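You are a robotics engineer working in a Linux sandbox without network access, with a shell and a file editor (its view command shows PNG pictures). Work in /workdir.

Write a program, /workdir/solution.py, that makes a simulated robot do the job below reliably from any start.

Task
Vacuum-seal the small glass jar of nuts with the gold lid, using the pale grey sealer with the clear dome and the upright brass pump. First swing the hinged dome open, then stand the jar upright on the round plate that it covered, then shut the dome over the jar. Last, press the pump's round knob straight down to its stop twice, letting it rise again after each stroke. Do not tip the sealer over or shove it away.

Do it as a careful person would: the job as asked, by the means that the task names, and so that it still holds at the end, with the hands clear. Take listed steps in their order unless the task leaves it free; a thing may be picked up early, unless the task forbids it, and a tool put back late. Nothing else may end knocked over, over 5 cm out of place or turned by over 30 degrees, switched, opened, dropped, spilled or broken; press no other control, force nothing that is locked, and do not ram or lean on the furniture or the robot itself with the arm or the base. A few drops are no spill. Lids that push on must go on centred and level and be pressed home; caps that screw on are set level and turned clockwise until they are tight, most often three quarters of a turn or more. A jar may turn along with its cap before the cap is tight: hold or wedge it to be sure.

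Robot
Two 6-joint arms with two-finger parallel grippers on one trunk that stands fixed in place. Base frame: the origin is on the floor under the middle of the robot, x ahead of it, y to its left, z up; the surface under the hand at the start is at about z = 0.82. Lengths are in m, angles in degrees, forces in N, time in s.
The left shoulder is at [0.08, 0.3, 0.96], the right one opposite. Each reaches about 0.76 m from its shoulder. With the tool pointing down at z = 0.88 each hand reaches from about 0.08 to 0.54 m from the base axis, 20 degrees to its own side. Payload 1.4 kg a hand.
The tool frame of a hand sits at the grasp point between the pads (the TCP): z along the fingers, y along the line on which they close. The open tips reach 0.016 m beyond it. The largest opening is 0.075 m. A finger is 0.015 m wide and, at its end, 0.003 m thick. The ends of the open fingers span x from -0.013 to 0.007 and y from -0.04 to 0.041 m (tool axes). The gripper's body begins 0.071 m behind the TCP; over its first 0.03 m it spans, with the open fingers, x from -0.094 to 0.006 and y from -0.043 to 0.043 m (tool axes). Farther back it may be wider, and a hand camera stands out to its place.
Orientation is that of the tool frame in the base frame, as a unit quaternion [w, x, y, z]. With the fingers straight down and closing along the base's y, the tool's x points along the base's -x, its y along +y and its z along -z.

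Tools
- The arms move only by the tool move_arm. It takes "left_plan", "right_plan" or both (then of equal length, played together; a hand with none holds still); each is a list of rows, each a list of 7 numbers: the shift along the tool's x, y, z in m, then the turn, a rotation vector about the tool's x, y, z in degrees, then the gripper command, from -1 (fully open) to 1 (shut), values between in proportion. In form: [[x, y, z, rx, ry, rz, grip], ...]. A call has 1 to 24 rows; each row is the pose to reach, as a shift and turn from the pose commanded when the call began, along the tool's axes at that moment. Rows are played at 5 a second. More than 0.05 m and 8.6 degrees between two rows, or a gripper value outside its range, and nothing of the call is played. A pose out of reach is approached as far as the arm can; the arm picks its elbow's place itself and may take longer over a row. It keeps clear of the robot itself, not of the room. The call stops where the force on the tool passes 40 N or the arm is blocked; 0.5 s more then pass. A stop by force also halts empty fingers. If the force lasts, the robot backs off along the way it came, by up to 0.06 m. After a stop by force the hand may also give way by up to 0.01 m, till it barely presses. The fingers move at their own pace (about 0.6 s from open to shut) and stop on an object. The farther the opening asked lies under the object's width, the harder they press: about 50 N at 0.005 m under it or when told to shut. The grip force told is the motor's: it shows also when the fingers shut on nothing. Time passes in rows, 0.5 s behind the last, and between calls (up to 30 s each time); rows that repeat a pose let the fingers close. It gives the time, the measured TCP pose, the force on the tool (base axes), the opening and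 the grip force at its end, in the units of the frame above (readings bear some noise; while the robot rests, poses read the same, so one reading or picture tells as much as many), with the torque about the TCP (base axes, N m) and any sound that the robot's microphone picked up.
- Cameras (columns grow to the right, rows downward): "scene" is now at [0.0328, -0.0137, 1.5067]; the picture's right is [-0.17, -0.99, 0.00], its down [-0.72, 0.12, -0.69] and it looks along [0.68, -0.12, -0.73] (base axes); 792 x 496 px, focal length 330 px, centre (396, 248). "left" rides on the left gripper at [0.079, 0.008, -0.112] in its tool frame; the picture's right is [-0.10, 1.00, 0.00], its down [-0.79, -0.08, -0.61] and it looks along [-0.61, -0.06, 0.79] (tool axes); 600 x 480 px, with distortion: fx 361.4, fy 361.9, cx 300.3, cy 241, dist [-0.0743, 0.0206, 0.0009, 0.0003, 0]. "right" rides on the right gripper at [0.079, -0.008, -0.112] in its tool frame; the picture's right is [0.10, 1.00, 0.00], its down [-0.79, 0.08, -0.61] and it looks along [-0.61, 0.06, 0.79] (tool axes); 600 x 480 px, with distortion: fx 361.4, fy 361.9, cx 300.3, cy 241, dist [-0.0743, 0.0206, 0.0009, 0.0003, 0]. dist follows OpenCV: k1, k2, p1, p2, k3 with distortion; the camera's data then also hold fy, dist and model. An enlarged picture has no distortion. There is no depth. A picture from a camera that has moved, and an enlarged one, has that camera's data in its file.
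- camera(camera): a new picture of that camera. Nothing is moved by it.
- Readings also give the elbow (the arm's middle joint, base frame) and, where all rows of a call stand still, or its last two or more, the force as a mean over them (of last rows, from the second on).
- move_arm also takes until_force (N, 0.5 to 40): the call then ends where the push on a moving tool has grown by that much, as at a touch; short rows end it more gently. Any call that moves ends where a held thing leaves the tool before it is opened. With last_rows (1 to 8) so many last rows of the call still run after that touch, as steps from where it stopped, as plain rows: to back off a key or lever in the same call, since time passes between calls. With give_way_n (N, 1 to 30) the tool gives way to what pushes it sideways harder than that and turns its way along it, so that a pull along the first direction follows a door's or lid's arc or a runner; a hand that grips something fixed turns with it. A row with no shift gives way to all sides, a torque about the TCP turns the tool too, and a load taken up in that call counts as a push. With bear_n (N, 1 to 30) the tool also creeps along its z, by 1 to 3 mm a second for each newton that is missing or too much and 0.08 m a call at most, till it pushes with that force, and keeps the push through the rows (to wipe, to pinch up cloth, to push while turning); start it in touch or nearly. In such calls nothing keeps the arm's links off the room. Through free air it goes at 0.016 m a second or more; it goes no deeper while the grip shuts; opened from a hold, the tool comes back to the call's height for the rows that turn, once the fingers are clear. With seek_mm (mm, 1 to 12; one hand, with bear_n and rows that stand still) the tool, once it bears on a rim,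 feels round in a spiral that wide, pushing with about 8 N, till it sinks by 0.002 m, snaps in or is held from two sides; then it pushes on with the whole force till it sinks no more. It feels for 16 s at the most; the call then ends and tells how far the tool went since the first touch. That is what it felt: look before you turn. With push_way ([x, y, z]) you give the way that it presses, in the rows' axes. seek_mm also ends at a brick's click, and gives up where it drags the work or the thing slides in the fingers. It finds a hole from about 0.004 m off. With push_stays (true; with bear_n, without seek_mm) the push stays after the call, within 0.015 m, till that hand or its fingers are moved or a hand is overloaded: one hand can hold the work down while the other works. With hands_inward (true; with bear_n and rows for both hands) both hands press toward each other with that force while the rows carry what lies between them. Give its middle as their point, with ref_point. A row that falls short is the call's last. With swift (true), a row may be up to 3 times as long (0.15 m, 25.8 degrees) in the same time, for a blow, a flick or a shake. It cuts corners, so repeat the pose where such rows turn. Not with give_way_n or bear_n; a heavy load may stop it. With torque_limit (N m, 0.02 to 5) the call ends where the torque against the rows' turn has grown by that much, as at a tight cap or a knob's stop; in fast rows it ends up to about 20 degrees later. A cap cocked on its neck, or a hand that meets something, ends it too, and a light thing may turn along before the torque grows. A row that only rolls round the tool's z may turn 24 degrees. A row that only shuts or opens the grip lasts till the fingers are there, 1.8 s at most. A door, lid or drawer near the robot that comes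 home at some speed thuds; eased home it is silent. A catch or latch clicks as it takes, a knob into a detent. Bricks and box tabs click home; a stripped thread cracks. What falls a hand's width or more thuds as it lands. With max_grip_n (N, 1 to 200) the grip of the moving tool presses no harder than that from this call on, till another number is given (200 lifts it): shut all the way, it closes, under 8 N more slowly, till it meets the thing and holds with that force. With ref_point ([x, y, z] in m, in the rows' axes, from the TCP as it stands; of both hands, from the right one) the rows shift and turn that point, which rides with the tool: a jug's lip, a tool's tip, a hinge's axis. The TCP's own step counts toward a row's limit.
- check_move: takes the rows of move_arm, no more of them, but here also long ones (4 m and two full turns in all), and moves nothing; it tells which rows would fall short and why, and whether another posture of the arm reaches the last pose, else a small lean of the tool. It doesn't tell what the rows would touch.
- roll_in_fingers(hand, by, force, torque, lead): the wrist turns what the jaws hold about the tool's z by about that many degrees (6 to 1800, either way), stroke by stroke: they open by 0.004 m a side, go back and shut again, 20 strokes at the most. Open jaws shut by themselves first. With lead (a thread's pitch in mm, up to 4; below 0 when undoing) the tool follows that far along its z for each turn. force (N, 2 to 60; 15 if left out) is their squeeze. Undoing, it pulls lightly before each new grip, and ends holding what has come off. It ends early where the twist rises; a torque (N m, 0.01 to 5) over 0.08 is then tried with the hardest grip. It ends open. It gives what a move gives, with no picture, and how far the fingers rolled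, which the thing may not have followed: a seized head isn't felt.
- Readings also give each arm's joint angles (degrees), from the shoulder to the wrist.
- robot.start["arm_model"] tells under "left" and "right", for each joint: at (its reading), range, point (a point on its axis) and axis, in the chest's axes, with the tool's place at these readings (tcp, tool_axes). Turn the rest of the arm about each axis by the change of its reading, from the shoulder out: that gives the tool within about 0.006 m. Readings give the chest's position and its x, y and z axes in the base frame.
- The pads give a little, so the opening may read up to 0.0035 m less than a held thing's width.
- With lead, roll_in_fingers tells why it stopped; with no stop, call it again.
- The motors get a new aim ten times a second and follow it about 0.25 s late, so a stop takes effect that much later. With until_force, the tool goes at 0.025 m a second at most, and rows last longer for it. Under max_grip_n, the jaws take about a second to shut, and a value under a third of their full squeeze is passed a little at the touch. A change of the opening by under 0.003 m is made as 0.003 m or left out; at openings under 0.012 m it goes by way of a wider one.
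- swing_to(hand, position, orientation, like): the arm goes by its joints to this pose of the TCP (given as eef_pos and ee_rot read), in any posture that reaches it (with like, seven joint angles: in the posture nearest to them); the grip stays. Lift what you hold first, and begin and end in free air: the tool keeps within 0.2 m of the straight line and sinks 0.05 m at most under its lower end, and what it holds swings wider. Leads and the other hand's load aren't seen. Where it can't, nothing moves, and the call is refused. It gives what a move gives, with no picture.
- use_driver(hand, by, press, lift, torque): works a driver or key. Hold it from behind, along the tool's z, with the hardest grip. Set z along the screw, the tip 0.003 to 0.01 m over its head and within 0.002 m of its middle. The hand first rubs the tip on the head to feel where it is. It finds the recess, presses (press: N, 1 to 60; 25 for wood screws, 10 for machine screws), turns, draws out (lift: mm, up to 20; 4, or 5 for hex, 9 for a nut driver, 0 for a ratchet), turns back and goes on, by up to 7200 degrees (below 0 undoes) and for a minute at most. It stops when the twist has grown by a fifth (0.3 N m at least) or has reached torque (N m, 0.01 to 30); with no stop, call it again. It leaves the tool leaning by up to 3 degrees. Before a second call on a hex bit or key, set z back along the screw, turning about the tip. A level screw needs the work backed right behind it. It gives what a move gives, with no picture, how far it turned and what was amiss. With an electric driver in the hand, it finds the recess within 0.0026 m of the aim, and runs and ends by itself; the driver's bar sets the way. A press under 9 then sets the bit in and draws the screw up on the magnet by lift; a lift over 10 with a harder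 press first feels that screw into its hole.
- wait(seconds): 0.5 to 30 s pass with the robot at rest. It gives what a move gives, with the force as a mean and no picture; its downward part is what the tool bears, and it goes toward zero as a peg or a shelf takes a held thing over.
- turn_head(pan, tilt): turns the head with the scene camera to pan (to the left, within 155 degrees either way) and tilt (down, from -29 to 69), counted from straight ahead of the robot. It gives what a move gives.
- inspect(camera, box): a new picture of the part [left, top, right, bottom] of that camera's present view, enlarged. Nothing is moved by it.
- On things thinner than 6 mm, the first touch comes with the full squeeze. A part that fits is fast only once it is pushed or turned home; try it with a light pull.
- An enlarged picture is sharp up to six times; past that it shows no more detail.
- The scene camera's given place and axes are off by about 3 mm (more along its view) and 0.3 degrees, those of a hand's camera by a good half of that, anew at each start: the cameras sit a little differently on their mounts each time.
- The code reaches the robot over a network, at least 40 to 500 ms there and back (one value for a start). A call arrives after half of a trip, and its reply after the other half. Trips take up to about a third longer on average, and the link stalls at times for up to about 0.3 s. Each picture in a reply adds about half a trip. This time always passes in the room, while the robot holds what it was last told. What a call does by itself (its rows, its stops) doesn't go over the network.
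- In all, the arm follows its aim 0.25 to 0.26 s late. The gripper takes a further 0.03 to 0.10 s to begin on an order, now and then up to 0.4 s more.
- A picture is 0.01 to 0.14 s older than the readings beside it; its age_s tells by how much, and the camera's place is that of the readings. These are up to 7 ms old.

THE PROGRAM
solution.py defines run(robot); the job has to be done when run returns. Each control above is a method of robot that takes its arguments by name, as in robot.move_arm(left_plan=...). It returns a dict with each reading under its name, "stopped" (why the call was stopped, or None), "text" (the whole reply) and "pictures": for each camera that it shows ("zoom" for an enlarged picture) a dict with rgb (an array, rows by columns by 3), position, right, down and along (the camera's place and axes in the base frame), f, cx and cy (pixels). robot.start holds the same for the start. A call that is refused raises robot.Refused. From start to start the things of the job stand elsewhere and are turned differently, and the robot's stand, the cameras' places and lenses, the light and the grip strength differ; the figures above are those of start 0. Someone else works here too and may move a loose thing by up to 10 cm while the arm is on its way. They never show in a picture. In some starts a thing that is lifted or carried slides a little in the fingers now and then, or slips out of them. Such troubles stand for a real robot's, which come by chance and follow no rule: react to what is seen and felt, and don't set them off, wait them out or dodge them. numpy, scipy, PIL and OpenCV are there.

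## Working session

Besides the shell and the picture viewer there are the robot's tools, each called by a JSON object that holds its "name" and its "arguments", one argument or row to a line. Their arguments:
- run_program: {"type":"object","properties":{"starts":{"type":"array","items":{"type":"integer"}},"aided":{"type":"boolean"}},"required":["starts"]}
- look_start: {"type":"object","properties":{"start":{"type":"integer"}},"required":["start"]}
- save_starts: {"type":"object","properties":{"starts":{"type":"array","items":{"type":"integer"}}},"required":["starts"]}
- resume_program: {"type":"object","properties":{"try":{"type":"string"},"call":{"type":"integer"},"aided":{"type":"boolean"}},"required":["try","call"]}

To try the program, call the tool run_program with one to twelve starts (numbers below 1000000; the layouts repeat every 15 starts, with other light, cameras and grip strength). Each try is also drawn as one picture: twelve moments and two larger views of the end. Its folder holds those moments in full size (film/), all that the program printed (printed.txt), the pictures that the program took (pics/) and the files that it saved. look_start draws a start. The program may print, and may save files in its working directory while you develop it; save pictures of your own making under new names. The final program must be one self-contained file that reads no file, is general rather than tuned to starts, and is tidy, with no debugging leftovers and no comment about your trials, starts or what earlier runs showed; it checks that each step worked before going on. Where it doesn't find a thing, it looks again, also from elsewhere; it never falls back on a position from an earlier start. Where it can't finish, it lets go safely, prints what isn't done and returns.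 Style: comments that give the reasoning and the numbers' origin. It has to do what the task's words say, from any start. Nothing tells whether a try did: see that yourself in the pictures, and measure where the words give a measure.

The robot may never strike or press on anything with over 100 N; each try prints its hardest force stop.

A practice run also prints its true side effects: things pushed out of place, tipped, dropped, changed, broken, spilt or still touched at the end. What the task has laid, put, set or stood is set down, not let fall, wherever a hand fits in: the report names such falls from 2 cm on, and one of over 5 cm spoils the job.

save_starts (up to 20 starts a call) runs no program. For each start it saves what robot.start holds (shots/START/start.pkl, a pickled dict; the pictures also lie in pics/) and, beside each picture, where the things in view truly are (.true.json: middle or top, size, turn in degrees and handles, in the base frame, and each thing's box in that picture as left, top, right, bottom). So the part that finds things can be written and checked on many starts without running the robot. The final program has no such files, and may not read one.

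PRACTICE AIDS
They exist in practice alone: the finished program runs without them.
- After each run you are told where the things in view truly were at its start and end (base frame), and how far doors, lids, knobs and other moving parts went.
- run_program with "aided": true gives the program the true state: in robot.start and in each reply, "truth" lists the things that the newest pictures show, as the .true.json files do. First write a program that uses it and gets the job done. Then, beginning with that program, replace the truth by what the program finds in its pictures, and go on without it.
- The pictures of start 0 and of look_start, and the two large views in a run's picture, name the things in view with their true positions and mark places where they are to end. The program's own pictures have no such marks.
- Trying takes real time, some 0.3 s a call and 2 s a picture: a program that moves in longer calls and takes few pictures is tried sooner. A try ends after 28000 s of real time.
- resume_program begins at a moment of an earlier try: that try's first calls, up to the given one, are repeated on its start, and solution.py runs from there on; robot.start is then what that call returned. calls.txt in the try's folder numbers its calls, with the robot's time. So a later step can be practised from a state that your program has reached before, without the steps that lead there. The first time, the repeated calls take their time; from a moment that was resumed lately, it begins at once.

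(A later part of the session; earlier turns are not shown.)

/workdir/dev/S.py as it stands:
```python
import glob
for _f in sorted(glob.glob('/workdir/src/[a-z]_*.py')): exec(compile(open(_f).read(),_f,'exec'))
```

View /workdir/tmp/end.png

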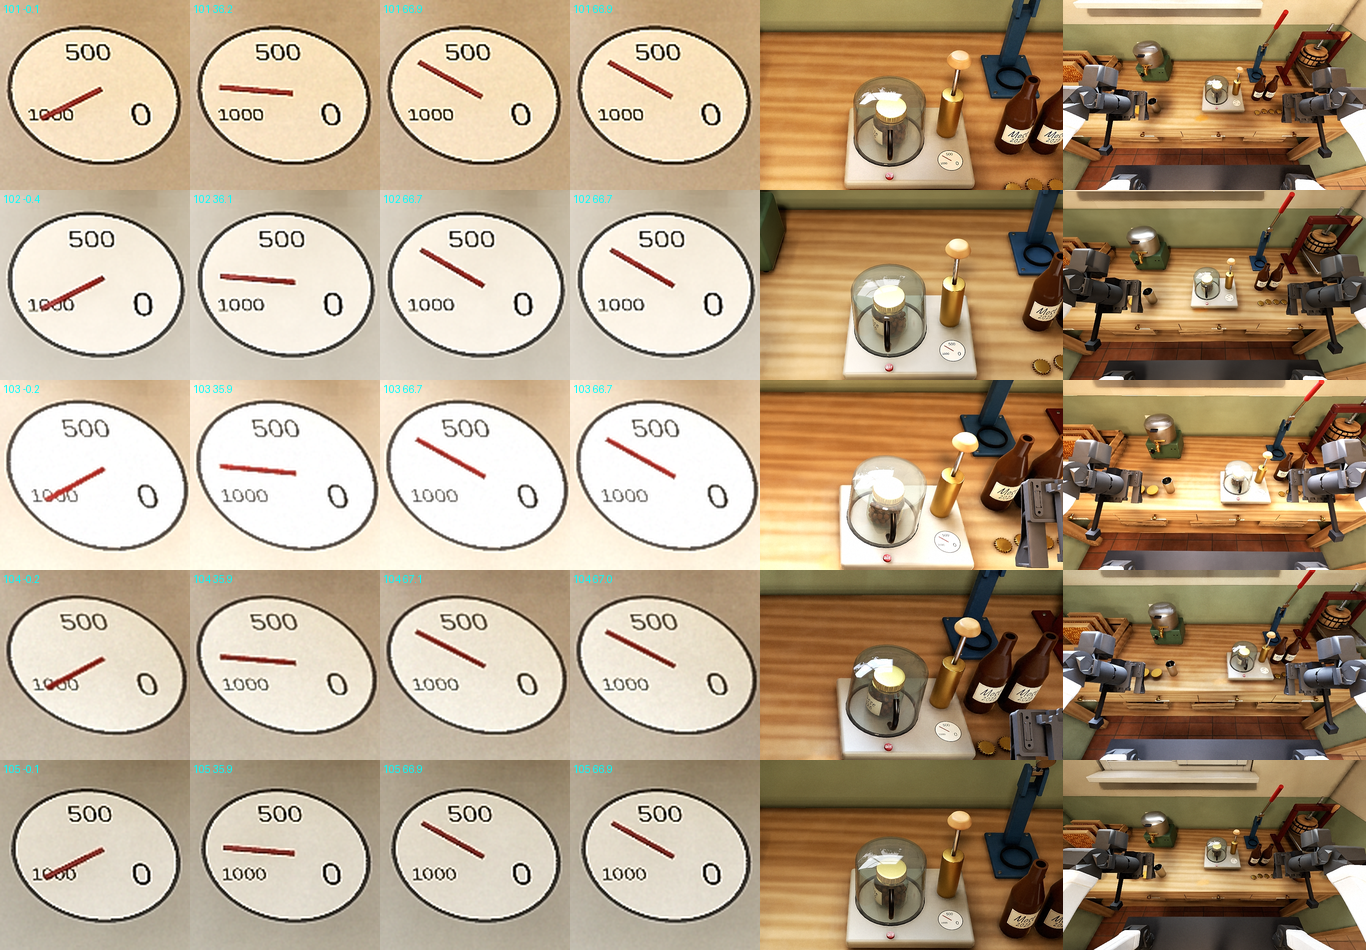

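{"name": "run_program", "arguments": {
  "starts": [106,107,108,109,110,111,112,113,114,115]
}}

```text
start 106: the program ran to its end; ended at 183 s after 115 calls; force stops 0; side effects: none; picture: runs/031_start106/film.png
truly, at the start (base frame, m): vacuum bell middle [0.657, -0.07, 0.925], turned to -0.0 degrees (shut 0.0, open 88.0); nut jar middle [0.478, 0.122, 0.864], turned -77.0 degrees; vacuum bell plate top [0.661, -0.07, 0.85], turned -90.0 degrees; vacuum pump middle [0.681, -0.195, 1.026], slid to -0.0 (shut 0.0, open 0.065); candle mould middle [0.48, 0.3, 0.865], turned 90.0 degrees; crown cap middle [0.459, -0.32, 0.823], turned 90.0 degrees; crown cap middle [0.469, -0.365, 0.823], turned 90.0 degrees; beeswax cake middle [0.47, 0.395, 0.831], turned 90.0 degrees; crown cap middle [0.468, -0.41, 0.823], turned 90.0 degrees; crown cap middle [0.467, -0.455, 0.823], turned 90.0 degrees; uncapped cider bottle middle [0.58, -0.335, 0.915], turned -90.0 degrees; beeswax cake middle [0.47, 0.47, 0.831], turned 90.0 degrees; nut jar lid middle [0.478, 0.122, 0.905], turned -77.0 degrees; uncapped cider bottle middle [0.58, -0.41, 0.915], turned -90.0 degrees; press bench crown cap drawer middle [0.548, 0.393, 0.688], slid to 0.0 (shut 0.0, open 0.344); vent button middle [0.561, -0.07, 0.852], slid to -0.0 (shut 0.0, open 0.003)
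truly, at the end (base frame, m): vacuum bell middle [0.657, -0.07, 0.925], turned to -0.0 degrees (shut 0.0, open 88.0); nut jar middle [0.666, -0.072, 0.894], turned -109.0 degrees; vacuum bell plate top [0.661, -0.07, 0.85], turned -90.0 degrees; vacuum pump middle [0.681, -0.195, 1.026], slid to -0.0 (shut 0.0, open 0.065); candle mould middle [0.48, 0.3, 0.865], turned 90.0 degrees; crown cap middle [0.459, -0.32, 0.823], turned 90.0 degrees; beeswax cake middle [0.47, 0.395, 0.831], turned 90.0 degrees; crown cap middle [0.469, -0.365, 0.823], turned 90.0 degrees; crown cap middle [0.468, -0.41, 0.823], turned 90.0 degrees; beeswax cake middle [0.47, 0.47, 0.831], turned 90.0 degrees; crown cap middle [0.467, -0.455, 0.823], turned 90.0 degrees; uncapped cider bottle middle [0.58, -0.335, 0.915], turned -90.0 degrees; uncapped cider bottle middle [0.58, -0.41, 0.915], turned -90.0 degrees; wax tap middle [0.687, 0.362, 1.003], turned to 0.0 degrees (shut 0.0, open 90.0); vent button middle [0.561, -0.07, 0.852], slid to -0.0 (shut 0.0, open 0.003); apple pulp cake middle [0.47, -0.62, 0.845], turned 90.0 degrees
truly, parts that move: vacuum bell turns from 0 (shut) to 88 (open) degrees: -0 at the start, -0 to 77.3 on the way, -0 at the end; vacuum pump slides from 0 (shut) to 65 (open) mm: -0 at the start, -0 to -0 on the way, -0 at the end; press bench crown cap drawer slides from 0 (shut) to 344 (open) mm: 0 at the start, 0 to 0 on the way, 0 at the end; vent button slides from 0 (shut) to 3 (open) mm: -0 at the start, -0 to -0 on the way, -0 at the end; wax tap turns from 0 (shut) to 90 (open) degrees: 0 at the start, 0 to 0 on the way, 0 at the end; wax melter dial turns from 0 (shut) to 160 (open) degrees: 0 at the start, 0 to 0 on the way, 0 at the end; press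 bench candle drawer slides from 0 (shut) to 344 (open) mm: 0 at the start, 0 to 0 on the way, 0 at the end; crown capper lever turns from 0 (shut) to 72 (open) degrees: 0 at the start, 0 to 0 on the way, 0 at the end
The jar stands under the shut dome, and the gauge shows two full strokes.

start 107: the program ran to its end; ended at 187 s after 116 calls; force stops 0; side effects: none; picture: runs/031_start107/film.png
truly, at the start (base frame, m): vacuum bell middle [0.64, -0.07, 0.925], turned to -0.0 degrees (shut 0.0, open 88.0); nut jar middle [0.42, 0.214, 0.864], turned -22.0 degrees; vacuum bell plate top [0.644, -0.07, 0.85], turned -90.0 degrees; vacuum pump middle [0.664, -0.195, 1.026], slid to -0.0 (shut 0.0, open 0.065); candle mould middle [0.48, 0.3, 0.865], turned 90.0 degrees; crown cap middle [0.459, -0.32, 0.823], turned 90.0 degrees; nut jar lid middle [0.42, 0.214, 0.905], turned -22.0 degrees; crown cap middle [0.469, -0.365, 0.823], turned 90.0 degrees; beeswax cake middle [0.47, 0.395, 0.831], turned 90.0 degrees; crown cap middle [0.468, -0.41, 0.823], turned 90.0 degrees; crown cap middle [0.467, -0.455, 0.823], turned 90.0 degrees; uncapped cider bottle middle [0.58, -0.335, 0.915], turned -90.0 degrees; beeswax cake middle [0.47, 0.47, 0.831], turned 90.0 degrees; uncapped cider bottle middle [0.58, -0.41, 0.915], turned -90.0 degrees; press bench crown cap drawer middle [0.548, 0.393, 0.688], slid to 0.0 (shut 0.0, open 0.344); vent button middle [0.544, -0.07, 0.852], slid to -0.0 (shut 0.0, open 0.003)
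truly, at the end (base frame, m): vacuum bell middle [0.64, -0.07, 0.925], turned to -0.0 degrees (shut 0.0, open 88.0); nut jar middle [0.648, -0.069, 0.894], turned -56.0 degrees; vacuum bell plate top [0.644, -0.07, 0.85], turned -90.0 degrees; vacuum pump middle [0.664, -0.195, 1.026], slid to -0.0 (shut 0.0, open 0.065); candle mould middle [0.48, 0.3, 0.865], turned 90.0 degrees; crown cap middle [0.459, -0.32, 0.823], turned 90.0 degrees; beeswax cake middle [0.47, 0.395, 0.831], turned 90.0 degrees; crown cap middle [0.469, -0.365, 0.823], turned 90.0 degrees; crown cap middle [0.468, -0.41, 0.823], turned 90.0 degrees; beeswax cake middle [0.47, 0.47, 0.831], turned 90.0 degrees; crown cap middle [0.467, -0.455, 0.823], turned 90.0 degrees; uncapped cider bottle middle [0.58, -0.335, 0.915], turned -90.0 degrees; uncapped cider bottle middle [0.58, -0.41, 0.915], turned -90.0 degrees; vent button middle [0.544, -0.07, 0.852], slid to -0.0 (shut 0.0, open 0.003); wax tap middle [0.687, 0.362, 1.003], turned to 0.0 degrees (shut 0.0, open 90.0); apple pulp cake middle [0.47, -0.62, 0.845], turned 90.0 degrees
truly, parts that move: vacuum bell turns from 0 (shut) to 88 (open) degrees: -0 at the start, -0 to 76.9 on the way, -0 at the end; vacuum pump slides from 0 (shut) to 65 (open) mm: -0 at the start, -0 to 1.3 on the way, -0 at the end; press bench crown cap drawer slides from 0 (shut) to 344 (open) mm: 0 at the start, 0 to 0 on the way, 0 at the end; vent button slides from 0 (shut) to 3 (open) mm: -0 at the start, -0 to -0 on the way, -0 at the end; wax tap turns from 0 (shut) to 90 (open) degrees: 0 at the start, 0 to 0 on the way, 0 at the end; wax melter dial turns from 0 (shut) to 160 (open) degrees: 0 at the start, 0 to 0 on the way, 0 at the end; press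 bench candle drawer slides from 0 (shut) to 344 (open) mm: 0 at the start, 0 to 0 on the way, 0 at the end; crown capper lever turns from 0 (shut) to 72 (open) degrees: 0 at the start, 0 to 0 on the way, 0 at the end
The jar stands under the shut dome, and the gauge shows two full strokes.

start 108: the program ran to its end; ended at 312 s after 159 calls; force stops 0; side effects: none; picture: runs/031_start108/film.png
truly, at the start (base frame, m): vacuum bell middle [0.486, -0.08, 0.925], turned to -0.0 degrees (shut 0.0, open 88.0); nut jar middle [0.514, 0.141, 0.864], turned -36.0 degrees; vacuum bell plate top [0.49, -0.08, 0.85], turned -90.0 degrees; vacuum pump middle [0.51, -0.205, 1.026], slid to -0.0 (shut 0.0, open 0.065); crown cap middle [0.409, -0.37, 0.823], turned 90.0 degrees; crown cap middle [0.419, -0.415, 0.823], turned 90.0 degrees; beeswax cake middle [0.42, 0.345, 0.831], turned 90.0 degrees; candle mould middle [0.43, 0.25, 0.865], turned 90.0 degrees; uncapped cider bottle middle [0.53, -0.385, 0.915], turned -90.0 degrees; crown cap middle [0.418, -0.46, 0.823], turned 90.0 degrees; beeswax cake middle [0.42, 0.42, 0.831], turned 90.0 degrees; jar vacuum bell middle [0.48, -0.12, 0.89], turned -90.0 degrees; uncapped cider bottle middle [0.53, -0.46, 0.915], turned -90.0 degrees; vent button middle [0.39, -0.08, 0.852], slid to -0.0 (shut 0.0, open 0.003); nut jar lid middle [0.514, 0.141, 0.905], turned -36.0 degrees; press bench candle drawer middle [0.498, -0.133, 0.688], slid to 0.0 (shut 0.0, open 0.344)
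truly, at the end (base frame, m): vacuum bell middle [0.486, -0.08, 0.925], turned to -0.0 degrees (shut 0.0, open 88.0); nut jar middle [0.497, -0.077, 0.894], turned -55.0 degrees; vacuum bell plate top [0.49, -0.08, 0.85], turned -90.0 degrees; vacuum pump middle [0.51, -0.205, 1.026], slid to -0.0 (shut 0.0, open 0.065); candle mould middle [0.43, 0.25, 0.865], turned 90.0 degrees; beeswax cake middle [0.42, 0.345, 0.831], turned 90.0 degrees; crown cap middle [0.409, -0.37, 0.823], turned 90.0 degrees; beeswax cake middle [0.42, 0.42, 0.831], turned 90.0 degrees; crown cap middle [0.419, -0.415, 0.823], turned 90.0 degrees; uncapped cider bottle middle [0.53, -0.385, 0.915], turned -90.0 degrees; crown cap middle [0.418, -0.46, 0.823], turned 90.0 degrees; vent button middle [0.39, -0.08, 0.852], slid to -0.0 (shut 0.0, open 0.003); nut jar lid middle [0.496, -0.077, 0.935], turned -57.0 degrees; uncapped cider bottle middle [0.53, -0.46, 0.915], turned -90.0 degrees; crown cap middle [0.417, -0.505, 0.823], turned 90.0 degrees; jar vacuum bell middle [0.48, -0.12, 0.89], turned -90.0 degrees
truly, parts that move: vacuum bell turns from 0 (shut) to 88 (open) degrees: -0 at the start, -0 to 86 on the way, -0 at the end; vacuum pump slides from 0 (shut) to 65 (open) mm: -0 at the start, -0 to 10 on the way, -0 at the end; vent button slides from 0 (shut) to 3 (open) mm: -0 at the start, -0 to -0 on the way, -0 at the end; press bench candle drawer slides from 0 (shut) to 344 (open) mm: 0 at the start, 0 to 0 on the way, 0 at the end; press bench crown cap drawer slides from 0 (shut) to 344 (open) mm: 0 at the start, 0 to 0 on the way, 0 at the end; wax tap turns from 0 (shut) to 90 (open) degrees: 0 at the start, 0 to 0 on the way, 0 at the end; crown capper lever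 turns from 0 (shut) to 72 (open) degrees: 0 at the start, 0 to 0 on the way, 0 at the end; wax melter dial turns from 0 (shut) to 160 (open) degrees: 0 at the start, 0 to 0 on the way, 0 at the end
place_jar: stopped in row 7 (right hand): the held thing left the tool; the commanded pose is now the measured one; looking again.
The jar stands under the shut dome, and the gauge shows two full strokes.

start 109: the program ran to its end; ended at 201 s after 116 calls; force stops 0; side effects: none; picture: runs/031_start109/film.png
truly, at the start (base frame, m): vacuum bell middle [0.536, -0.07, 0.925], turned to -0.0 degrees (shut 0.0, open 88.0); nut jar middle [0.345, 0.181, 0.864], turned -117.0 degrees; vacuum bell plate top [0.54, -0.07, 0.85], turned -90.0 degrees; vacuum pump middle [0.56, -0.195, 1.026], slid to -0.0 (shut 0.0, open 0.065); candle mould middle [0.38, 0.3, 0.865], turned 90.0 degrees; crown cap middle [0.359, -0.32, 0.823], turned 90.0 degrees; crown cap middle [0.369, -0.365, 0.823], turned 90.0 degrees; beeswax cake middle [0.37, 0.395, 0.831], turned 90.0 degrees; nut jar lid middle [0.345, 0.181, 0.905], turned -117.0 degrees; crown cap middle [0.368, -0.41, 0.823], turned 90.0 degrees; crown cap middle [0.367, -0.455, 0.823], turned 90.0 degrees; uncapped cider bottle middle [0.48, -0.335, 0.915], turned -90.0 degrees; beeswax cake middle [0.37, 0.47, 0.831], turned 90.0 degrees; uncapped cider bottle middle [0.48, -0.41, 0.915], turned -90.0 degrees; press bench crown cap drawer middle [0.448, 0.393, 0.688], slid to 0.0 (shut 0.0, open 0.344); wax melter dial middle [0.62, 0.446, 0.895], turned to 0.0 degrees (shut 0.0, open 160.0)
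truly, at the end (base frame, m): vacuum bell middle [0.536, -0.07, 0.925], turned to -0.0 degrees (shut 0.0, open 88.0); nut jar middle [0.544, -0.068, 0.894], turned -146.0 degrees; vacuum bell plate top [0.54, -0.07, 0.85], turned -90.0 degrees; vacuum pump middle [0.56, -0.195, 1.026], slid to -0.0 (shut 0.0, open 0.065); candle mould middle [0.38, 0.3, 0.865], turned 90.0 degrees; crown cap middle [0.359, -0.32, 0.823], turned 90.0 degrees; crown cap middle [0.369, -0.365, 0.823], turned 90.0 degrees; uncapped cider bottle middle [0.48, -0.335, 0.915], turned -90.0 degrees; crown cap middle [0.368, -0.41, 0.823], turned 90.0 degrees; beeswax cake middle [0.37, 0.395, 0.831], turned 90.0 degrees; uncapped cider bottle middle [0.48, -0.41, 0.915], turned -90.0 degrees; crown cap middle [0.367, -0.455, 0.823], turned 90.0 degrees; beeswax cake middle [0.37, 0.47, 0.831], turned 90.0 degrees; wax tap middle [0.587, 0.362, 1.003], turned to 0.0 degrees (shut 0.0, open 90.0); vent button middle [0.44, -0.07, 0.852], slid to -0.0 (shut 0.0, open 0.003); nut jar lid middle [0.543, -0.068, 0.935], turned -146.0 degrees
truly, parts that move: vacuum bell turns from 0 (shut) to 88 (open) degrees: -0 at the start, -0 to 82.7 on the way, -0 at the end; vacuum pump slides from 0 (shut) to 65 (open) mm: -0 at the start, -0 to -0 on the way, -0 at the end; press bench crown cap drawer slides from 0 (shut) to 344 (open) mm: 0 at the start, 0 to 0 on the way, 0 at the end; wax melter dial turns from 0 (shut) to 160 (open) degrees: 0 at the start, 0 to 0 on the way, 0 at the end; vent button slides from 0 (shut) to 3 (open) mm: -0 at the start, -0 to -0 on the way, -0 at the end; wax tap turns from 0 (shut) to 90 (open) degrees: 0 at the start, 0 to 0 on the way, 0 at the end; press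 bench candle drawer slides from 0 (shut) to 344 (open) mm: 0 at the start, 0 to 0 on the way, 0 at the end; crown capper lever turns from 0 (shut) to 72 (open) degrees: 0 at the start, 0 to 0 on the way, 0 at the end
The jar stands under the shut dome, and the gauge shows two full strokes.

start 110: the program ran to its end; ended at 214 s after 114 calls; force stops 0; side effects: none; picture: runs/031_start110/film.png
truly, at the start (base frame, m): vacuum bell middle [0.536, -0.116, 0.925], turned to -0.0 degrees (shut 0.0, open 88.0); nut jar middle [0.471, 0.116, 0.864], turned -120.0 degrees; vacuum bell plate top [0.54, -0.116, 0.85], turned -90.0 degrees; vacuum pump middle [0.56, -0.241, 1.026], slid to -0.0 (shut 0.0, open 0.065); candle mould middle [0.48, 0.3, 0.865], turned 90.0 degrees; crown cap middle [0.459, -0.32, 0.823], turned 90.0 degrees; crown cap middle [0.469, -0.365, 0.823], turned 90.0 degrees; beeswax cake middle [0.47, 0.395, 0.831], turned 90.0 degrees; crown cap middle [0.468, -0.41, 0.823], turned 90.0 degrees; crown cap middle [0.467, -0.455, 0.823], turned 90.0 degrees; uncapped cider bottle middle [0.58, -0.335, 0.915], turned -90.0 degrees; vent button middle [0.44, -0.116, 0.852], slid to -0.0 (shut 0.0, open 0.003); beeswax cake middle [0.47, 0.47, 0.831], turned 90.0 degrees; jar vacuum bell middle [0.53, -0.156, 0.89], turned -90.0 degrees; nut jar lid middle [0.471, 0.116, 0.905], turned -120.0 degrees; uncapped cider bottle middle [0.58, -0.41, 0.915], turned -90.0 degrees
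truly, at the end (base frame, m): vacuum bell middle [0.536, -0.116, 0.925], turned to -0.0 degrees (shut 0.0, open 88.0); nut jar middle [0.543, -0.116, 0.894], turned -144.0 degrees; vacuum bell plate top [0.54, -0.116, 0.85], turned -90.0 degrees; vacuum pump middle [0.56, -0.241, 1.026], slid to -0.0 (shut 0.0, open 0.065); candle mould middle [0.48, 0.3, 0.865], turned 90.0 degrees; crown cap middle [0.459, -0.32, 0.823], turned 90.0 degrees; crown cap middle [0.469, -0.365, 0.823], turned 90.0 degrees; beeswax cake middle [0.47, 0.395, 0.831], turned 90.0 degrees; vent button middle [0.44, -0.116, 0.852], slid to -0.0 (shut 0.0, open 0.003); crown cap middle [0.468, -0.41, 0.823], turned 90.0 degrees; nut jar lid middle [0.543, -0.115, 0.935], turned -144.0 degrees; crown cap middle [0.467, -0.455, 0.823], turned 90.0 degrees; beeswax cake middle [0.47, 0.47, 0.831], turned 90.0 degrees; uncapped cider bottle middle [0.58, -0.335, 0.915], turned -90.0 degrees; jar vacuum bell middle [0.53, -0.156, 0.89], turned -90.0 degrees; uncapped cider bottle middle [0.58, -0.41, 0.915], turned -90.0 degrees
truly, parts that move: vacuum bell turns from 0 (shut) to 88 (open) degrees: -0 at the start, -0 to 82 on the way, -0 at the end; vacuum pump slides from 0 (shut) to 65 (open) mm: -0 at the start, -0 to -0 on the way, -0 at the end; vent button slides from 0 (shut) to 3 (open) mm: -0 at the start, -0 to -0 on the way, -0 at the end; press bench crown cap drawer slides from 0 (shut) to 344 (open) mm: 0 at the start, 0 to 0 on the way, 0 at the end; wax tap turns from 0 (shut) to 90 (open) degrees: 0 at the start, 0 to 0 on the way, 0 at the end; press bench candle drawer slides from 0 (shut) to 344 (open) mm: 0 at the start, 0 to 0 on the way, 0 at the end; crown capper lever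 turns from 0 (shut) to 72 (open) degrees: 0 at the start, 0 to 0 on the way, 0 at the end; wax melter dial turns from 0 (shut) to 160 (open) degrees: 0 at the start, 0 to 0 on the way, 0 at the end
The jar stands under the shut dome, and the gauge shows two full strokes.

start 111: the program ran to its end; ended at 181 s after 113 calls; force stops 0; side effects: none; picture: runs/031_start111/film.png
truly, at the start (base frame, m): vacuum bell middle [0.535, -0.12, 0.925], turned to -0.0 degrees (shut 0.0, open 88.0); nut jar middle [0.36, 0.027, 0.864], turned 90.0 degrees; vacuum bell plate top [0.539, -0.12, 0.85], turned -90.0 degrees; vacuum pump middle [0.559, -0.245, 1.026], slid to -0.0 (shut 0.0, open 0.065); crown cap middle [0.409, -0.37, 0.823], turned 90.0 degrees; crown cap middle [0.419, -0.415, 0.823], turned 90.0 degrees; candle mould middle [0.43, 0.25, 0.865], turned 90.0 degrees; beeswax cake middle [0.42, 0.345, 0.831], turned 90.0 degrees; uncapped cider bottle middle [0.53, -0.385, 0.915], turned -90.0 degrees; crown cap middle [0.418, -0.46, 0.823], turned 90.0 degrees; beeswax cake middle [0.42, 0.42, 0.831], turned 90.0 degrees; vent button middle [0.439, -0.12, 0.852], slid to -0.0 (shut 0.0, open 0.003); jar vacuum bell middle [0.529, -0.16, 0.89], turned -90.0 degrees; uncapped cider bottle middle [0.53, -0.46, 0.915], turned -90.0 degrees; crown cap middle [0.417, -0.505, 0.823], turned 90.0 degrees; nut jar lid middle [0.36, 0.027, 0.905], turned 90.0 degrees
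truly, at the end (base frame, m): vacuum bell middle [0.535, -0.12, 0.925], turned to -0.0 degrees (shut 0.0, open 88.0); nut jar middle [0.542, -0.12, 0.894], turned 65.0 degrees; vacuum bell plate top [0.539, -0.12, 0.85], turned -90.0 degrees; vacuum pump middle [0.559, -0.245, 1.026], slid to -0.0 (shut 0.0, open 0.065); candle mould middle [0.43, 0.25, 0.865], turned 90.0 degrees; crown cap middle [0.409, -0.37, 0.823], turned 90.0 degrees; beeswax cake middle [0.42, 0.345, 0.831], turned 90.0 degrees; crown cap middle [0.419, -0.415, 0.823], turned 90.0 degrees; beeswax cake middle [0.42, 0.42, 0.831], turned 90.0 degrees; uncapped cider bottle middle [0.53, -0.385, 0.915], turned -90.0 degrees; crown cap middle [0.418, -0.46, 0.823], turned 90.0 degrees; vent button middle [0.439, -0.12, 0.852], slid to -0.0 (shut 0.0, open 0.003); crown cap middle [0.417, -0.505, 0.823], turned 90.0 degrees; uncapped cider bottle middle [0.53, -0.46, 0.915], turned -90.0 degrees; nut jar lid middle [0.542, -0.12, 0.935], turned 65.0 degrees; jar vacuum bell middle [0.529, -0.16, 0.89], turned -90.0 degrees
truly, parts that move: vacuum bell turns from 0 (shut) to 88 (open) degrees: -0 at the start, -0 to 84.2 on the way, -0 at the end; vacuum pump slides from 0 (shut) to 65 (open) mm: -0 at the start, -0 to -0 on the way, -0 at the end; vent button slides from 0 (shut) to 3 (open) mm: -0 at the start, -0 to -0 on the way, -0 at the end; press bench crown cap drawer slides from 0 (shut) to 344 (open) mm: 0 at the start, 0 to 0 on the way, 0 at the end; wax tap turns from 0 (shut) to 90 (open) degrees: 0 at the start, 0 to 0 on the way, 0 at the end; press bench candle drawer slides from 0 (shut) to 344 (open) mm: 0 at the start, 0 to 0 on the way, 0 at the end; crown capper lever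 turns from 0 (shut) to 72 (open) degrees: 0 at the start, 0 to 0 on the way, 0 at the end; wax melter dial turns from 0 (shut) to 160 (open) degrees: 0 at the start, 0 to 0 on the way, 0 at the end
The jar stands under the shut dome, and the gauge shows two full strokes.

start 112: the program ran to its end; ended at 219 s after 140 calls; force stops 0; side effects: none; picture: runs/031_start112/film.png
truly, at the start (base frame, m): vacuum bell middle [0.64, -0.02, 0.925], turned to -0.0 degrees (shut 0.0, open 88.0); nut jar middle [0.428, 0.185, 0.864], turned -177.0 degrees; vacuum bell plate top [0.644, -0.02, 0.85], turned -90.0 degrees; vacuum pump middle [0.664, -0.145, 1.026], slid to -0.0 (shut 0.0, open 0.065); crown cap middle [0.419, -0.315, 0.823], turned 90.0 degrees; crown cap middle [0.409, -0.27, 0.823], turned 90.0 degrees; crown cap middle [0.418, -0.36, 0.823], turned 90.0 degrees; crown cap middle [0.417, -0.405, 0.823], turned 90.0 degrees; candle mould middle [0.43, 0.35, 0.865], turned 90.0 degrees; uncapped cider bottle middle [0.53, -0.285, 0.915], turned -90.0 degrees; uncapped cider bottle middle [0.53, -0.36, 0.915], turned -90.0 degrees; nut jar lid middle [0.428, 0.185, 0.905], turned -177.0 degrees; beeswax cake middle [0.42, 0.445, 0.831], turned 90.0 degrees; beeswax cake middle [0.42, 0.52, 0.831], turned 90.0 degrees; press bench tool drawer middle [0.498, -0.508, 0.688], slid to 0.0 (shut 0.0, open 0.344); press bench crown cap drawer middle [0.498, 0.442, 0.688], slid to 0.0 (shut 0.0, open 0.344)
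truly, at the end (base frame, m): vacuum bell middle [0.64, -0.02, 0.925], turned to -0.0 degrees (shut 0.0, open 88.0); nut jar middle [0.636, -0.027, 0.894], turned 148.0 degrees; vacuum bell plate top [0.644, -0.02, 0.85], turned -90.0 degrees; vacuum pump middle [0.664, -0.145, 1.026], slid to -0.0 (shut 0.0, open 0.065); candle mould middle [0.43, 0.35, 0.865], turned 90.0 degrees; crown cap middle [0.409, -0.27, 0.823], turned 90.0 degrees; crown cap middle [0.419, -0.315, 0.823], turned 90.0 degrees; crown cap middle [0.418, -0.36, 0.823], turned 90.0 degrees; crown cap middle [0.417, -0.405, 0.823], turned 90.0 degrees; beeswax cake middle [0.42, 0.445, 0.831], turned 90.0 degrees; uncapped cider bottle middle [0.53, -0.285, 0.915], turned -90.0 degrees; uncapped cider bottle middle [0.53, -0.36, 0.915], turned -90.0 degrees; beeswax cake middle [0.42, 0.52, 0.831], turned 90.0 degrees; apple pulp cake middle [0.42, -0.57, 0.845], turned 90.0 degrees; wax tap middle [0.637, 0.412, 1.003], turned to 0.0 degrees (shut 0.0, open 90.0); vent button middle [0.544, -0.02, 0.852], slid to -0.0 (shut 0.0, open 0.003)
truly, parts that move: vacuum bell turns from 0 (shut) to 88 (open) degrees: -0 at the start, -0 to 77.1 on the way, -0 at the end; vacuum pump slides from 0 (shut) to 65 (open) mm: -0 at the start, -0 to 8.5 on the way, -0 at the end; press bench tool drawer slides from 0 (shut) to 344 (open) mm: 0 at the start, 0 to 0 on the way, 0 at the end; press bench crown cap drawer slides from 0 (shut) to 344 (open) mm: 0 at the start, 0 to 0 on the way, 0 at the end; wax tap turns from 0 (shut) to 90 (open) degrees: 0 at the start, 0 to 0 on the way, 0 at the end; vent button slides from 0 (shut) to 3 (open) mm: -0 at the start, -0 to -0 on the way, -0 at the end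; press bench candle drawer slides from 0 (shut) to 344 (open) mm: 0 at the start, 0 to 0 on the way, 0 at the end; crown capper lever turns from 0 (shut) to 72 (open) degrees: 0 at the start, 0 to 0 on the way, 0 at the end
The jar stands under the shut dome, and the gauge shows two full strokes.

start 113: the program ran to its end; ended at 232 s after 143 calls; force stops 0; side effects: none; picture: runs/031_start113/film.png
truly, at the start (base frame, m): vacuum bell middle [0.559, -0.02, 0.925], turned to -0.0 degrees (shut 0.0, open 88.0); nut jar middle [0.483, 0.132, 0.864], turned -64.0 degrees; vacuum bell plate top [0.563, -0.02, 0.85], turned -90.0 degrees; vacuum pump middle [0.583, -0.145, 1.026], slid to -0.0 (shut 0.0, open 0.065); crown cap middle [0.419, -0.315, 0.823], turned 90.0 degrees; crown cap middle [0.409, -0.27, 0.823], turned 90.0 degrees; crown cap middle [0.418, -0.36, 0.823], turned 90.0 degrees; crown cap middle [0.417, -0.405, 0.823], turned 90.0 degrees; uncapped cider bottle middle [0.53, -0.285, 0.915], turned -90.0 degrees; candle mould middle [0.43, 0.35, 0.865], turned 90.0 degrees; uncapped cider bottle middle [0.53, -0.36, 0.915], turned -90.0 degrees; beeswax cake middle [0.42, 0.445, 0.831], turned 90.0 degrees; nut jar lid middle [0.483, 0.132, 0.905], turned -64.0 degrees; beeswax cake middle [0.42, 0.52, 0.831], turned 90.0 degrees; apple pulp cake middle [0.42, -0.57, 0.845], turned 90.0 degrees; jar vacuum bell middle [0.553, -0.06, 0.89], turned -90.0 degrees
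truly, at the end (base frame, m): vacuum bell middle [0.559, -0.02, 0.925], turned to -0.0 degrees (shut 0.0, open 88.0); nut jar middle [0.565, -0.02, 0.894], turned -81.0 degrees; vacuum bell plate top [0.563, -0.02, 0.85], turned -90.0 degrees; vacuum pump middle [0.583, -0.145, 1.026], slid to -0.0 (shut 0.0, open 0.065); candle mould middle [0.43, 0.35, 0.865], turned 90.0 degrees; crown cap middle [0.409, -0.27, 0.823], turned 90.0 degrees; crown cap middle [0.419, -0.315, 0.823], turned 90.0 degrees; crown cap middle [0.418, -0.36, 0.823], turned 90.0 degrees; beeswax cake middle [0.42, 0.445, 0.831], turned 90.0 degrees; crown cap middle [0.417, -0.405, 0.823], turned 90.0 degrees; uncapped cider bottle middle [0.53, -0.285, 0.915], turned -90.0 degrees; uncapped cider bottle middle [0.53, -0.36, 0.915], turned -90.0 degrees; apple pulp cake middle [0.42, -0.57, 0.845], turned 90.0 degrees; wax tap middle [0.637, 0.412, 1.003], turned to 0.0 degrees (shut 0.0, open 90.0); vent button middle [0.463, -0.02, 0.852], slid to -0.0 (shut 0.0, open 0.003); nut jar lid middle [0.565, -0.02, 0.935], turned -81.0 degrees
truly, parts that move: vacuum bell turns from 0 (shut) to 88 (open) degrees: -0 at the start, -0 to 82.9 on the way, -0 at the end; vacuum pump slides from 0 (shut) to 65 (open) mm: -0 at the start, -0 to 10.3 on the way, -0 at the end; press bench crown cap drawer slides from 0 (shut) to 344 (open) mm: 0 at the start, 0 to 0 on the way, 0 at the end; vent button slides from 0 (shut) to 3 (open) mm: -0 at the start, -0 to -0 on the way, -0 at the end; wax tap turns from 0 (shut) to 90 (open) degrees: 0 at the start, 0 to 0 on the way, 0 at the end; press bench candle drawer slides from 0 (shut) to 344 (open) mm: 0 at the start, 0 to 0 on the way, 0 at the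 end; crown capper lever turns from 0 (shut) to 72 (open) degrees: 0 at the start, 0 to 0 on the way, 0 at the end; wax melter dial turns from 0 (shut) to 160 (open) degrees: 0 at the start, 0 to 0 on the way, 0 at the end
place_jar: stopped in row 9 (left hand): the held thing left the tool; the commanded pose is now the measured one; looking again.
The jar stands under the shut dome, and the gauge shows two full strokes.

start 114: the program ran to its end; ended at 258 s after 137 calls; force stops 0; side effects: none; picture: runs/031_start114/film.png
truly, at the start (base frame, m): vacuum bell middle [0.624, -0.02, 0.925], turned to -0.0 degrees (shut 0.0, open 88.0); nut jar middle [0.402, 0.181, 0.864], turned -19.0 degrees; vacuum bell plate top [0.628, -0.02, 0.85], turned -90.0 degrees; vacuum pump middle [0.648, -0.145, 1.026], slid to -0.0 (shut 0.0, open 0.065); crown cap middle [0.419, -0.315, 0.823], turned 90.0 degrees; crown cap middle [0.409, -0.27, 0.823], turned 90.0 degrees; crown cap middle [0.418, -0.36, 0.823], turned 90.0 degrees; crown cap middle [0.417, -0.405, 0.823], turned 90.0 degrees; uncapped cider bottle middle [0.53, -0.285, 0.915], turned -90.0 degrees; candle mould middle [0.43, 0.35, 0.865], turned 90.0 degrees; uncapped cider bottle middle [0.53, -0.36, 0.915], turned -90.0 degrees; nut jar lid middle [0.402, 0.181, 0.905], turned -19.0 degrees; beeswax cake middle [0.42, 0.445, 0.831], turned 90.0 degrees; beeswax cake middle [0.42, 0.52, 0.831], turned 90.0 degrees; apple pulp cake middle [0.42, -0.57, 0.845], turned 90.0 degrees; press bench tool drawer middle [0.498, -0.508, 0.688], slid to 0.0 (shut 0.0, open 0.344)
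truly, at the end (base frame, m): vacuum bell middle [0.624, -0.02, 0.925], turned to -0.0 degrees (shut 0.0, open 88.0); nut jar middle [0.633, -0.02, 0.894], turned -50.0 degrees; vacuum bell plate top [0.628, -0.02, 0.85], turned -90.0 degrees; vacuum pump middle [0.648, -0.145, 1.026], slid to -0.0 (shut 0.0, open 0.065); candle mould middle [0.43, 0.35, 0.865], turned 90.0 degrees; crown cap middle [0.409, -0.27, 0.823], turned 90.0 degrees; crown cap middle [0.419, -0.315, 0.823], turned 90.0 degrees; crown cap middle [0.418, -0.36, 0.823], turned 90.0 degrees; crown cap middle [0.417, -0.405, 0.823], turned 90.0 degrees; uncapped cider bottle middle [0.53, -0.285, 0.915], turned -90.0 degrees; beeswax cake middle [0.42, 0.445, 0.831], turned 90.0 degrees; uncapped cider bottle middle [0.53, -0.36, 0.915], turned -90.0 degrees; beeswax cake middle [0.42, 0.52, 0.831], turned 90.0 degrees; apple pulp cake middle [0.42, -0.57, 0.845], turned 90.0 degrees; wax tap middle [0.637, 0.412, 1.003], turned to 0.0 degrees (shut 0.0, open 90.0); vent button middle [0.528, -0.02, 0.852], slid to -0.0 (shut 0.0, open 0.003)
truly, parts that move: vacuum bell turns from 0 (shut) to 88 (open) degrees: -0 at the start, -0 to 86.2 on the way, -0 at the end; vacuum pump slides from 0 (shut) to 65 (open) mm: -0 at the start, -0 to -0 on the way, -0 at the end; press bench tool drawer slides from 0 (shut) to 344 (open) mm: 0 at the start, 0 to 0 on the way, 0 at the end; press bench crown cap drawer slides from 0 (shut) to 344 (open) mm: 0 at the start, 0 to 0 on the way, 0 at the end; wax tap turns from 0 (shut) to 90 (open) degrees: 0 at the start, 0 to 0 on the way, 0 at the end; vent button slides from 0 (shut) to 3 (open) mm: -0 at the start, -0 to -0 on the way, -0 at the end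; press bench candle drawer slides from 0 (shut) to 344 (open) mm: 0 at the start, 0 to 0 on the way, 0 at the end; crown capper lever turns from 0 (shut) to 72 (open) degrees: 0 at the start, 0 to 0 on the way, 0 at the end
place_jar: stopped in row 2 (right hand): the held thing left the tool; the commanded pose is now the measured one; looking again.
The jar stands under the shut dome, and the gauge shows two full strokes.

start 115: the program ran to its end; ended at 209 s after 113 calls; force stops 0; side effects: none; picture: runs/031_start115/film.png
truly, at the start (base frame, m): vacuum bell middle [0.639, -0.07, 0.925], turned to -0.0 degrees (shut 0.0, open 88.0); nut jar middle [0.529, 0.154, 0.864], turned -76.0 degrees; vacuum bell plate top [0.643, -0.07, 0.85], turned -90.0 degrees; vacuum pump middle [0.663, -0.195, 1.026], slid to -0.0 (shut 0.0, open 0.065); candle mould middle [0.48, 0.3, 0.865], turned 90.0 degrees; crown cap middle [0.459, -0.32, 0.823], turned 90.0 degrees; crown cap middle [0.469, -0.365, 0.823], turned 90.0 degrees; beeswax cake middle [0.47, 0.395, 0.831], turned 90.0 degrees; crown cap middle [0.468, -0.41, 0.823], turned 90.0 degrees; crown cap middle [0.467, -0.455, 0.823], turned 90.0 degrees; uncapped cider bottle middle [0.58, -0.335, 0.915], turned -90.0 degrees; beeswax cake middle [0.47, 0.47, 0.831], turned 90.0 degrees; nut jar lid middle [0.529, 0.154, 0.905], turned -76.0 degrees; uncapped cider bottle middle [0.58, -0.41, 0.915], turned -90.0 degrees; press bench crown cap drawer middle [0.548, 0.393, 0.688], slid to 0.0 (shut 0.0, open 0.344); vent button middle [0.543, -0.07, 0.852], slid to -0.0 (shut 0.0, open 0.003)
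truly, at the end (base frame, m): vacuum bell middle [0.639, -0.07, 0.925], turned to -0.0 degrees (shut 0.0, open 88.0); nut jar middle [0.647, -0.07, 0.894], turned -100.0 degrees; vacuum bell plate top [0.643, -0.07, 0.85], turned -90.0 degrees; vacuum pump middle [0.663, -0.195, 1.026], slid to -0.0 (shut 0.0, open 0.065); candle mould middle [0.48, 0.3, 0.865], turned 90.0 degrees; crown cap middle [0.459, -0.32, 0.823], turned 90.0 degrees; beeswax cake middle [0.47, 0.395, 0.831], turned 90.0 degrees; crown cap middle [0.469, -0.365, 0.823], turned 90.0 degrees; crown cap middle [0.468, -0.41, 0.823], turned 90.0 degrees; beeswax cake middle [0.47, 0.47, 0.831], turned 90.0 degrees; crown cap middle [0.467, -0.455, 0.823], turned 90.0 degrees; uncapped cider bottle middle [0.58, -0.335, 0.915], turned -90.0 degrees; uncapped cider bottle middle [0.58, -0.41, 0.915], turned -90.0 degrees; vent button middle [0.543, -0.07, 0.852], slid to -0.0 (shut 0.0, open 0.003); wax tap middle [0.687, 0.362, 1.003], turned to 0.0 degrees (shut 0.0, open 90.0); apple pulp cake middle [0.47, -0.62, 0.845], turned 90.0 degrees
truly, parts that move: vacuum bell turns from 0 (shut) to 88 (open) degrees: -0 at the start, -0 to 83.6 on the way, -0 at the end; vacuum pump slides from 0 (shut) to 65 (open) mm: -0 at the start, -0 to -0 on the way, -0 at the end; press bench crown cap drawer slides from 0 (shut) to 344 (open) mm: 0 at the start, 0 to 0 on the way, 0 at the end; vent button slides from 0 (shut) to 3 (open) mm: -0 at the start, -0 to -0 on the way, -0 at the end; wax tap turns from 0 (shut) to 90 (open) degrees: 0 at the start, 0 to 0 on the way, 0 at the end; wax melter dial turns from 0 (shut) to 160 (open) degrees: 0 at the start, 0 to 0 on the way, 0 at the end; press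 bench candle drawer slides from 0 (shut) to 344 (open) mm: 0 at the start, 0 to 0 on the way, 0 at the end; crown capper lever turns from 0 (shut) to 72 (open) degrees: 0 at the start, 0 to 0 on the way, 0 at the end
The jar stands under the shut dome, and the gauge shows two full strokes.
```

```bash
cd /workdir; python3 dev/end.py runs/031_start10[6-9] runs/031_start110; cp tmp/end.png tmp/end1.png; python3 dev/end.py runs/031_start11[1-5]; cp tmp/end.png tmp/end2.png; awk '{printf "%s:%s ", $1, substr($4,1,4)}' runs/031_start112/calls.txt; ls runs/031_start112/pics/*.png | xargs -n1 basename | tr '\n' ' '
```

```text
runs/031_start106 [-0.3, 36.2, 66.7, 66.7]
runs/031_start107 [-0.3, 42.0, 72.0, 72.0]
runs/031_start108 [-0.1, 41.5, 71.3, 71.3]
runs/031_start109 [-0.1, 36.1, 66.7, 66.7]
runs/031_start110 [-0.3, 35.9, 66.9, 66.9]
runs/031_start111 [-0.1, 36.1, 66.6, 66.6]
runs/031_start112 [-0.3, 36.1, 68.5, 68.5]
runs/031_start113 [0.0, 35.9, 70.0, 70.0]
runs/031_start114 [-0.0, 36.2, 66.9, 67.0]
runs/031_start115 [-0.4, 36.0, 66.8, 66.8]
1:move 2:swin 3:move 4:swin 5:turn 6:came 7:insp 8:insp 9:insp 10:move 11:came 12:move 13:move 14:came 15:move 16:move 17:move 18:move 19:move 20:move 21:move 22:move 23:move 24:move 25:move 26:swin 27:turn 28:came 29:insp 30:insp 31:insp 32:move 33:came 34:move 35:move 36:came 37:move 38:move 39:move 40:move 41:move 42:move 43:move 44:move 45:swin 46:turn 47:came 48:insp 49:insp 50:insp 51:move 52:came 53:move 54:came 55:move 56:move 57:came 58:move 59:came 60:move 61:move 62:move 63:came 64:move 65:move 66:came 67:move 68:came 69:move 70:came 71:came 72:move 73:move 74:came 75:move 76:move 77:move 78:move 79:move 80:swin 81:turn 82:came 83:insp 84:insp 85:move 86:came 87:move 88:move 89:move 90:came 91:move 92:move 93:move 94:move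 95:move 96:move 97:move 98:move 99:move 100:move 101:move 102:move 103:swin 104:turn 105:came 106:insp 107:insp 108:insp 109:move 110:came 111:move 112:came 113:move 114:move 115:came 116:move 117:move 118:move 119:insp 120:move 121:move 122:move 123:came 124:move 125:move 126:move 127:move 128:move 129:move 130:swin 131:insp 132:move 133:move 134:move 135:swin 136:turn 137:came 138:insp 139:insp 140:insp 000_left.png 000_right.png 000_scene.png 007_scene.png 008_zoom.png 009_zoom.png 010_zoom.png 012_right.png 016_right.png 035_scene.png 036_zoom.png 037_zoom.png 038_zoom.png 041_right.png 044_right.png 059_scene.png 060_zoom.png 061_zoom.png 062_zoom.png 065_right.png 067_right.png 071_right.png 074_right.png 079_right.png 082_right.png 085_right.png 087_right.png 088_right.png 092_right.png 102_scene.png 103_zoom.png 104_zoom.png 106_right.png 111_right.png 129_scene.png 130_zoom.png 131_zoom.png 132_zoom.png 134_right.png 136_right.png 140_right.png 144_zoom.png 149_right.png 158_zoom.png 164_scene.png 165_zoom.png 166_zoom.png 167_zoom.png 
```

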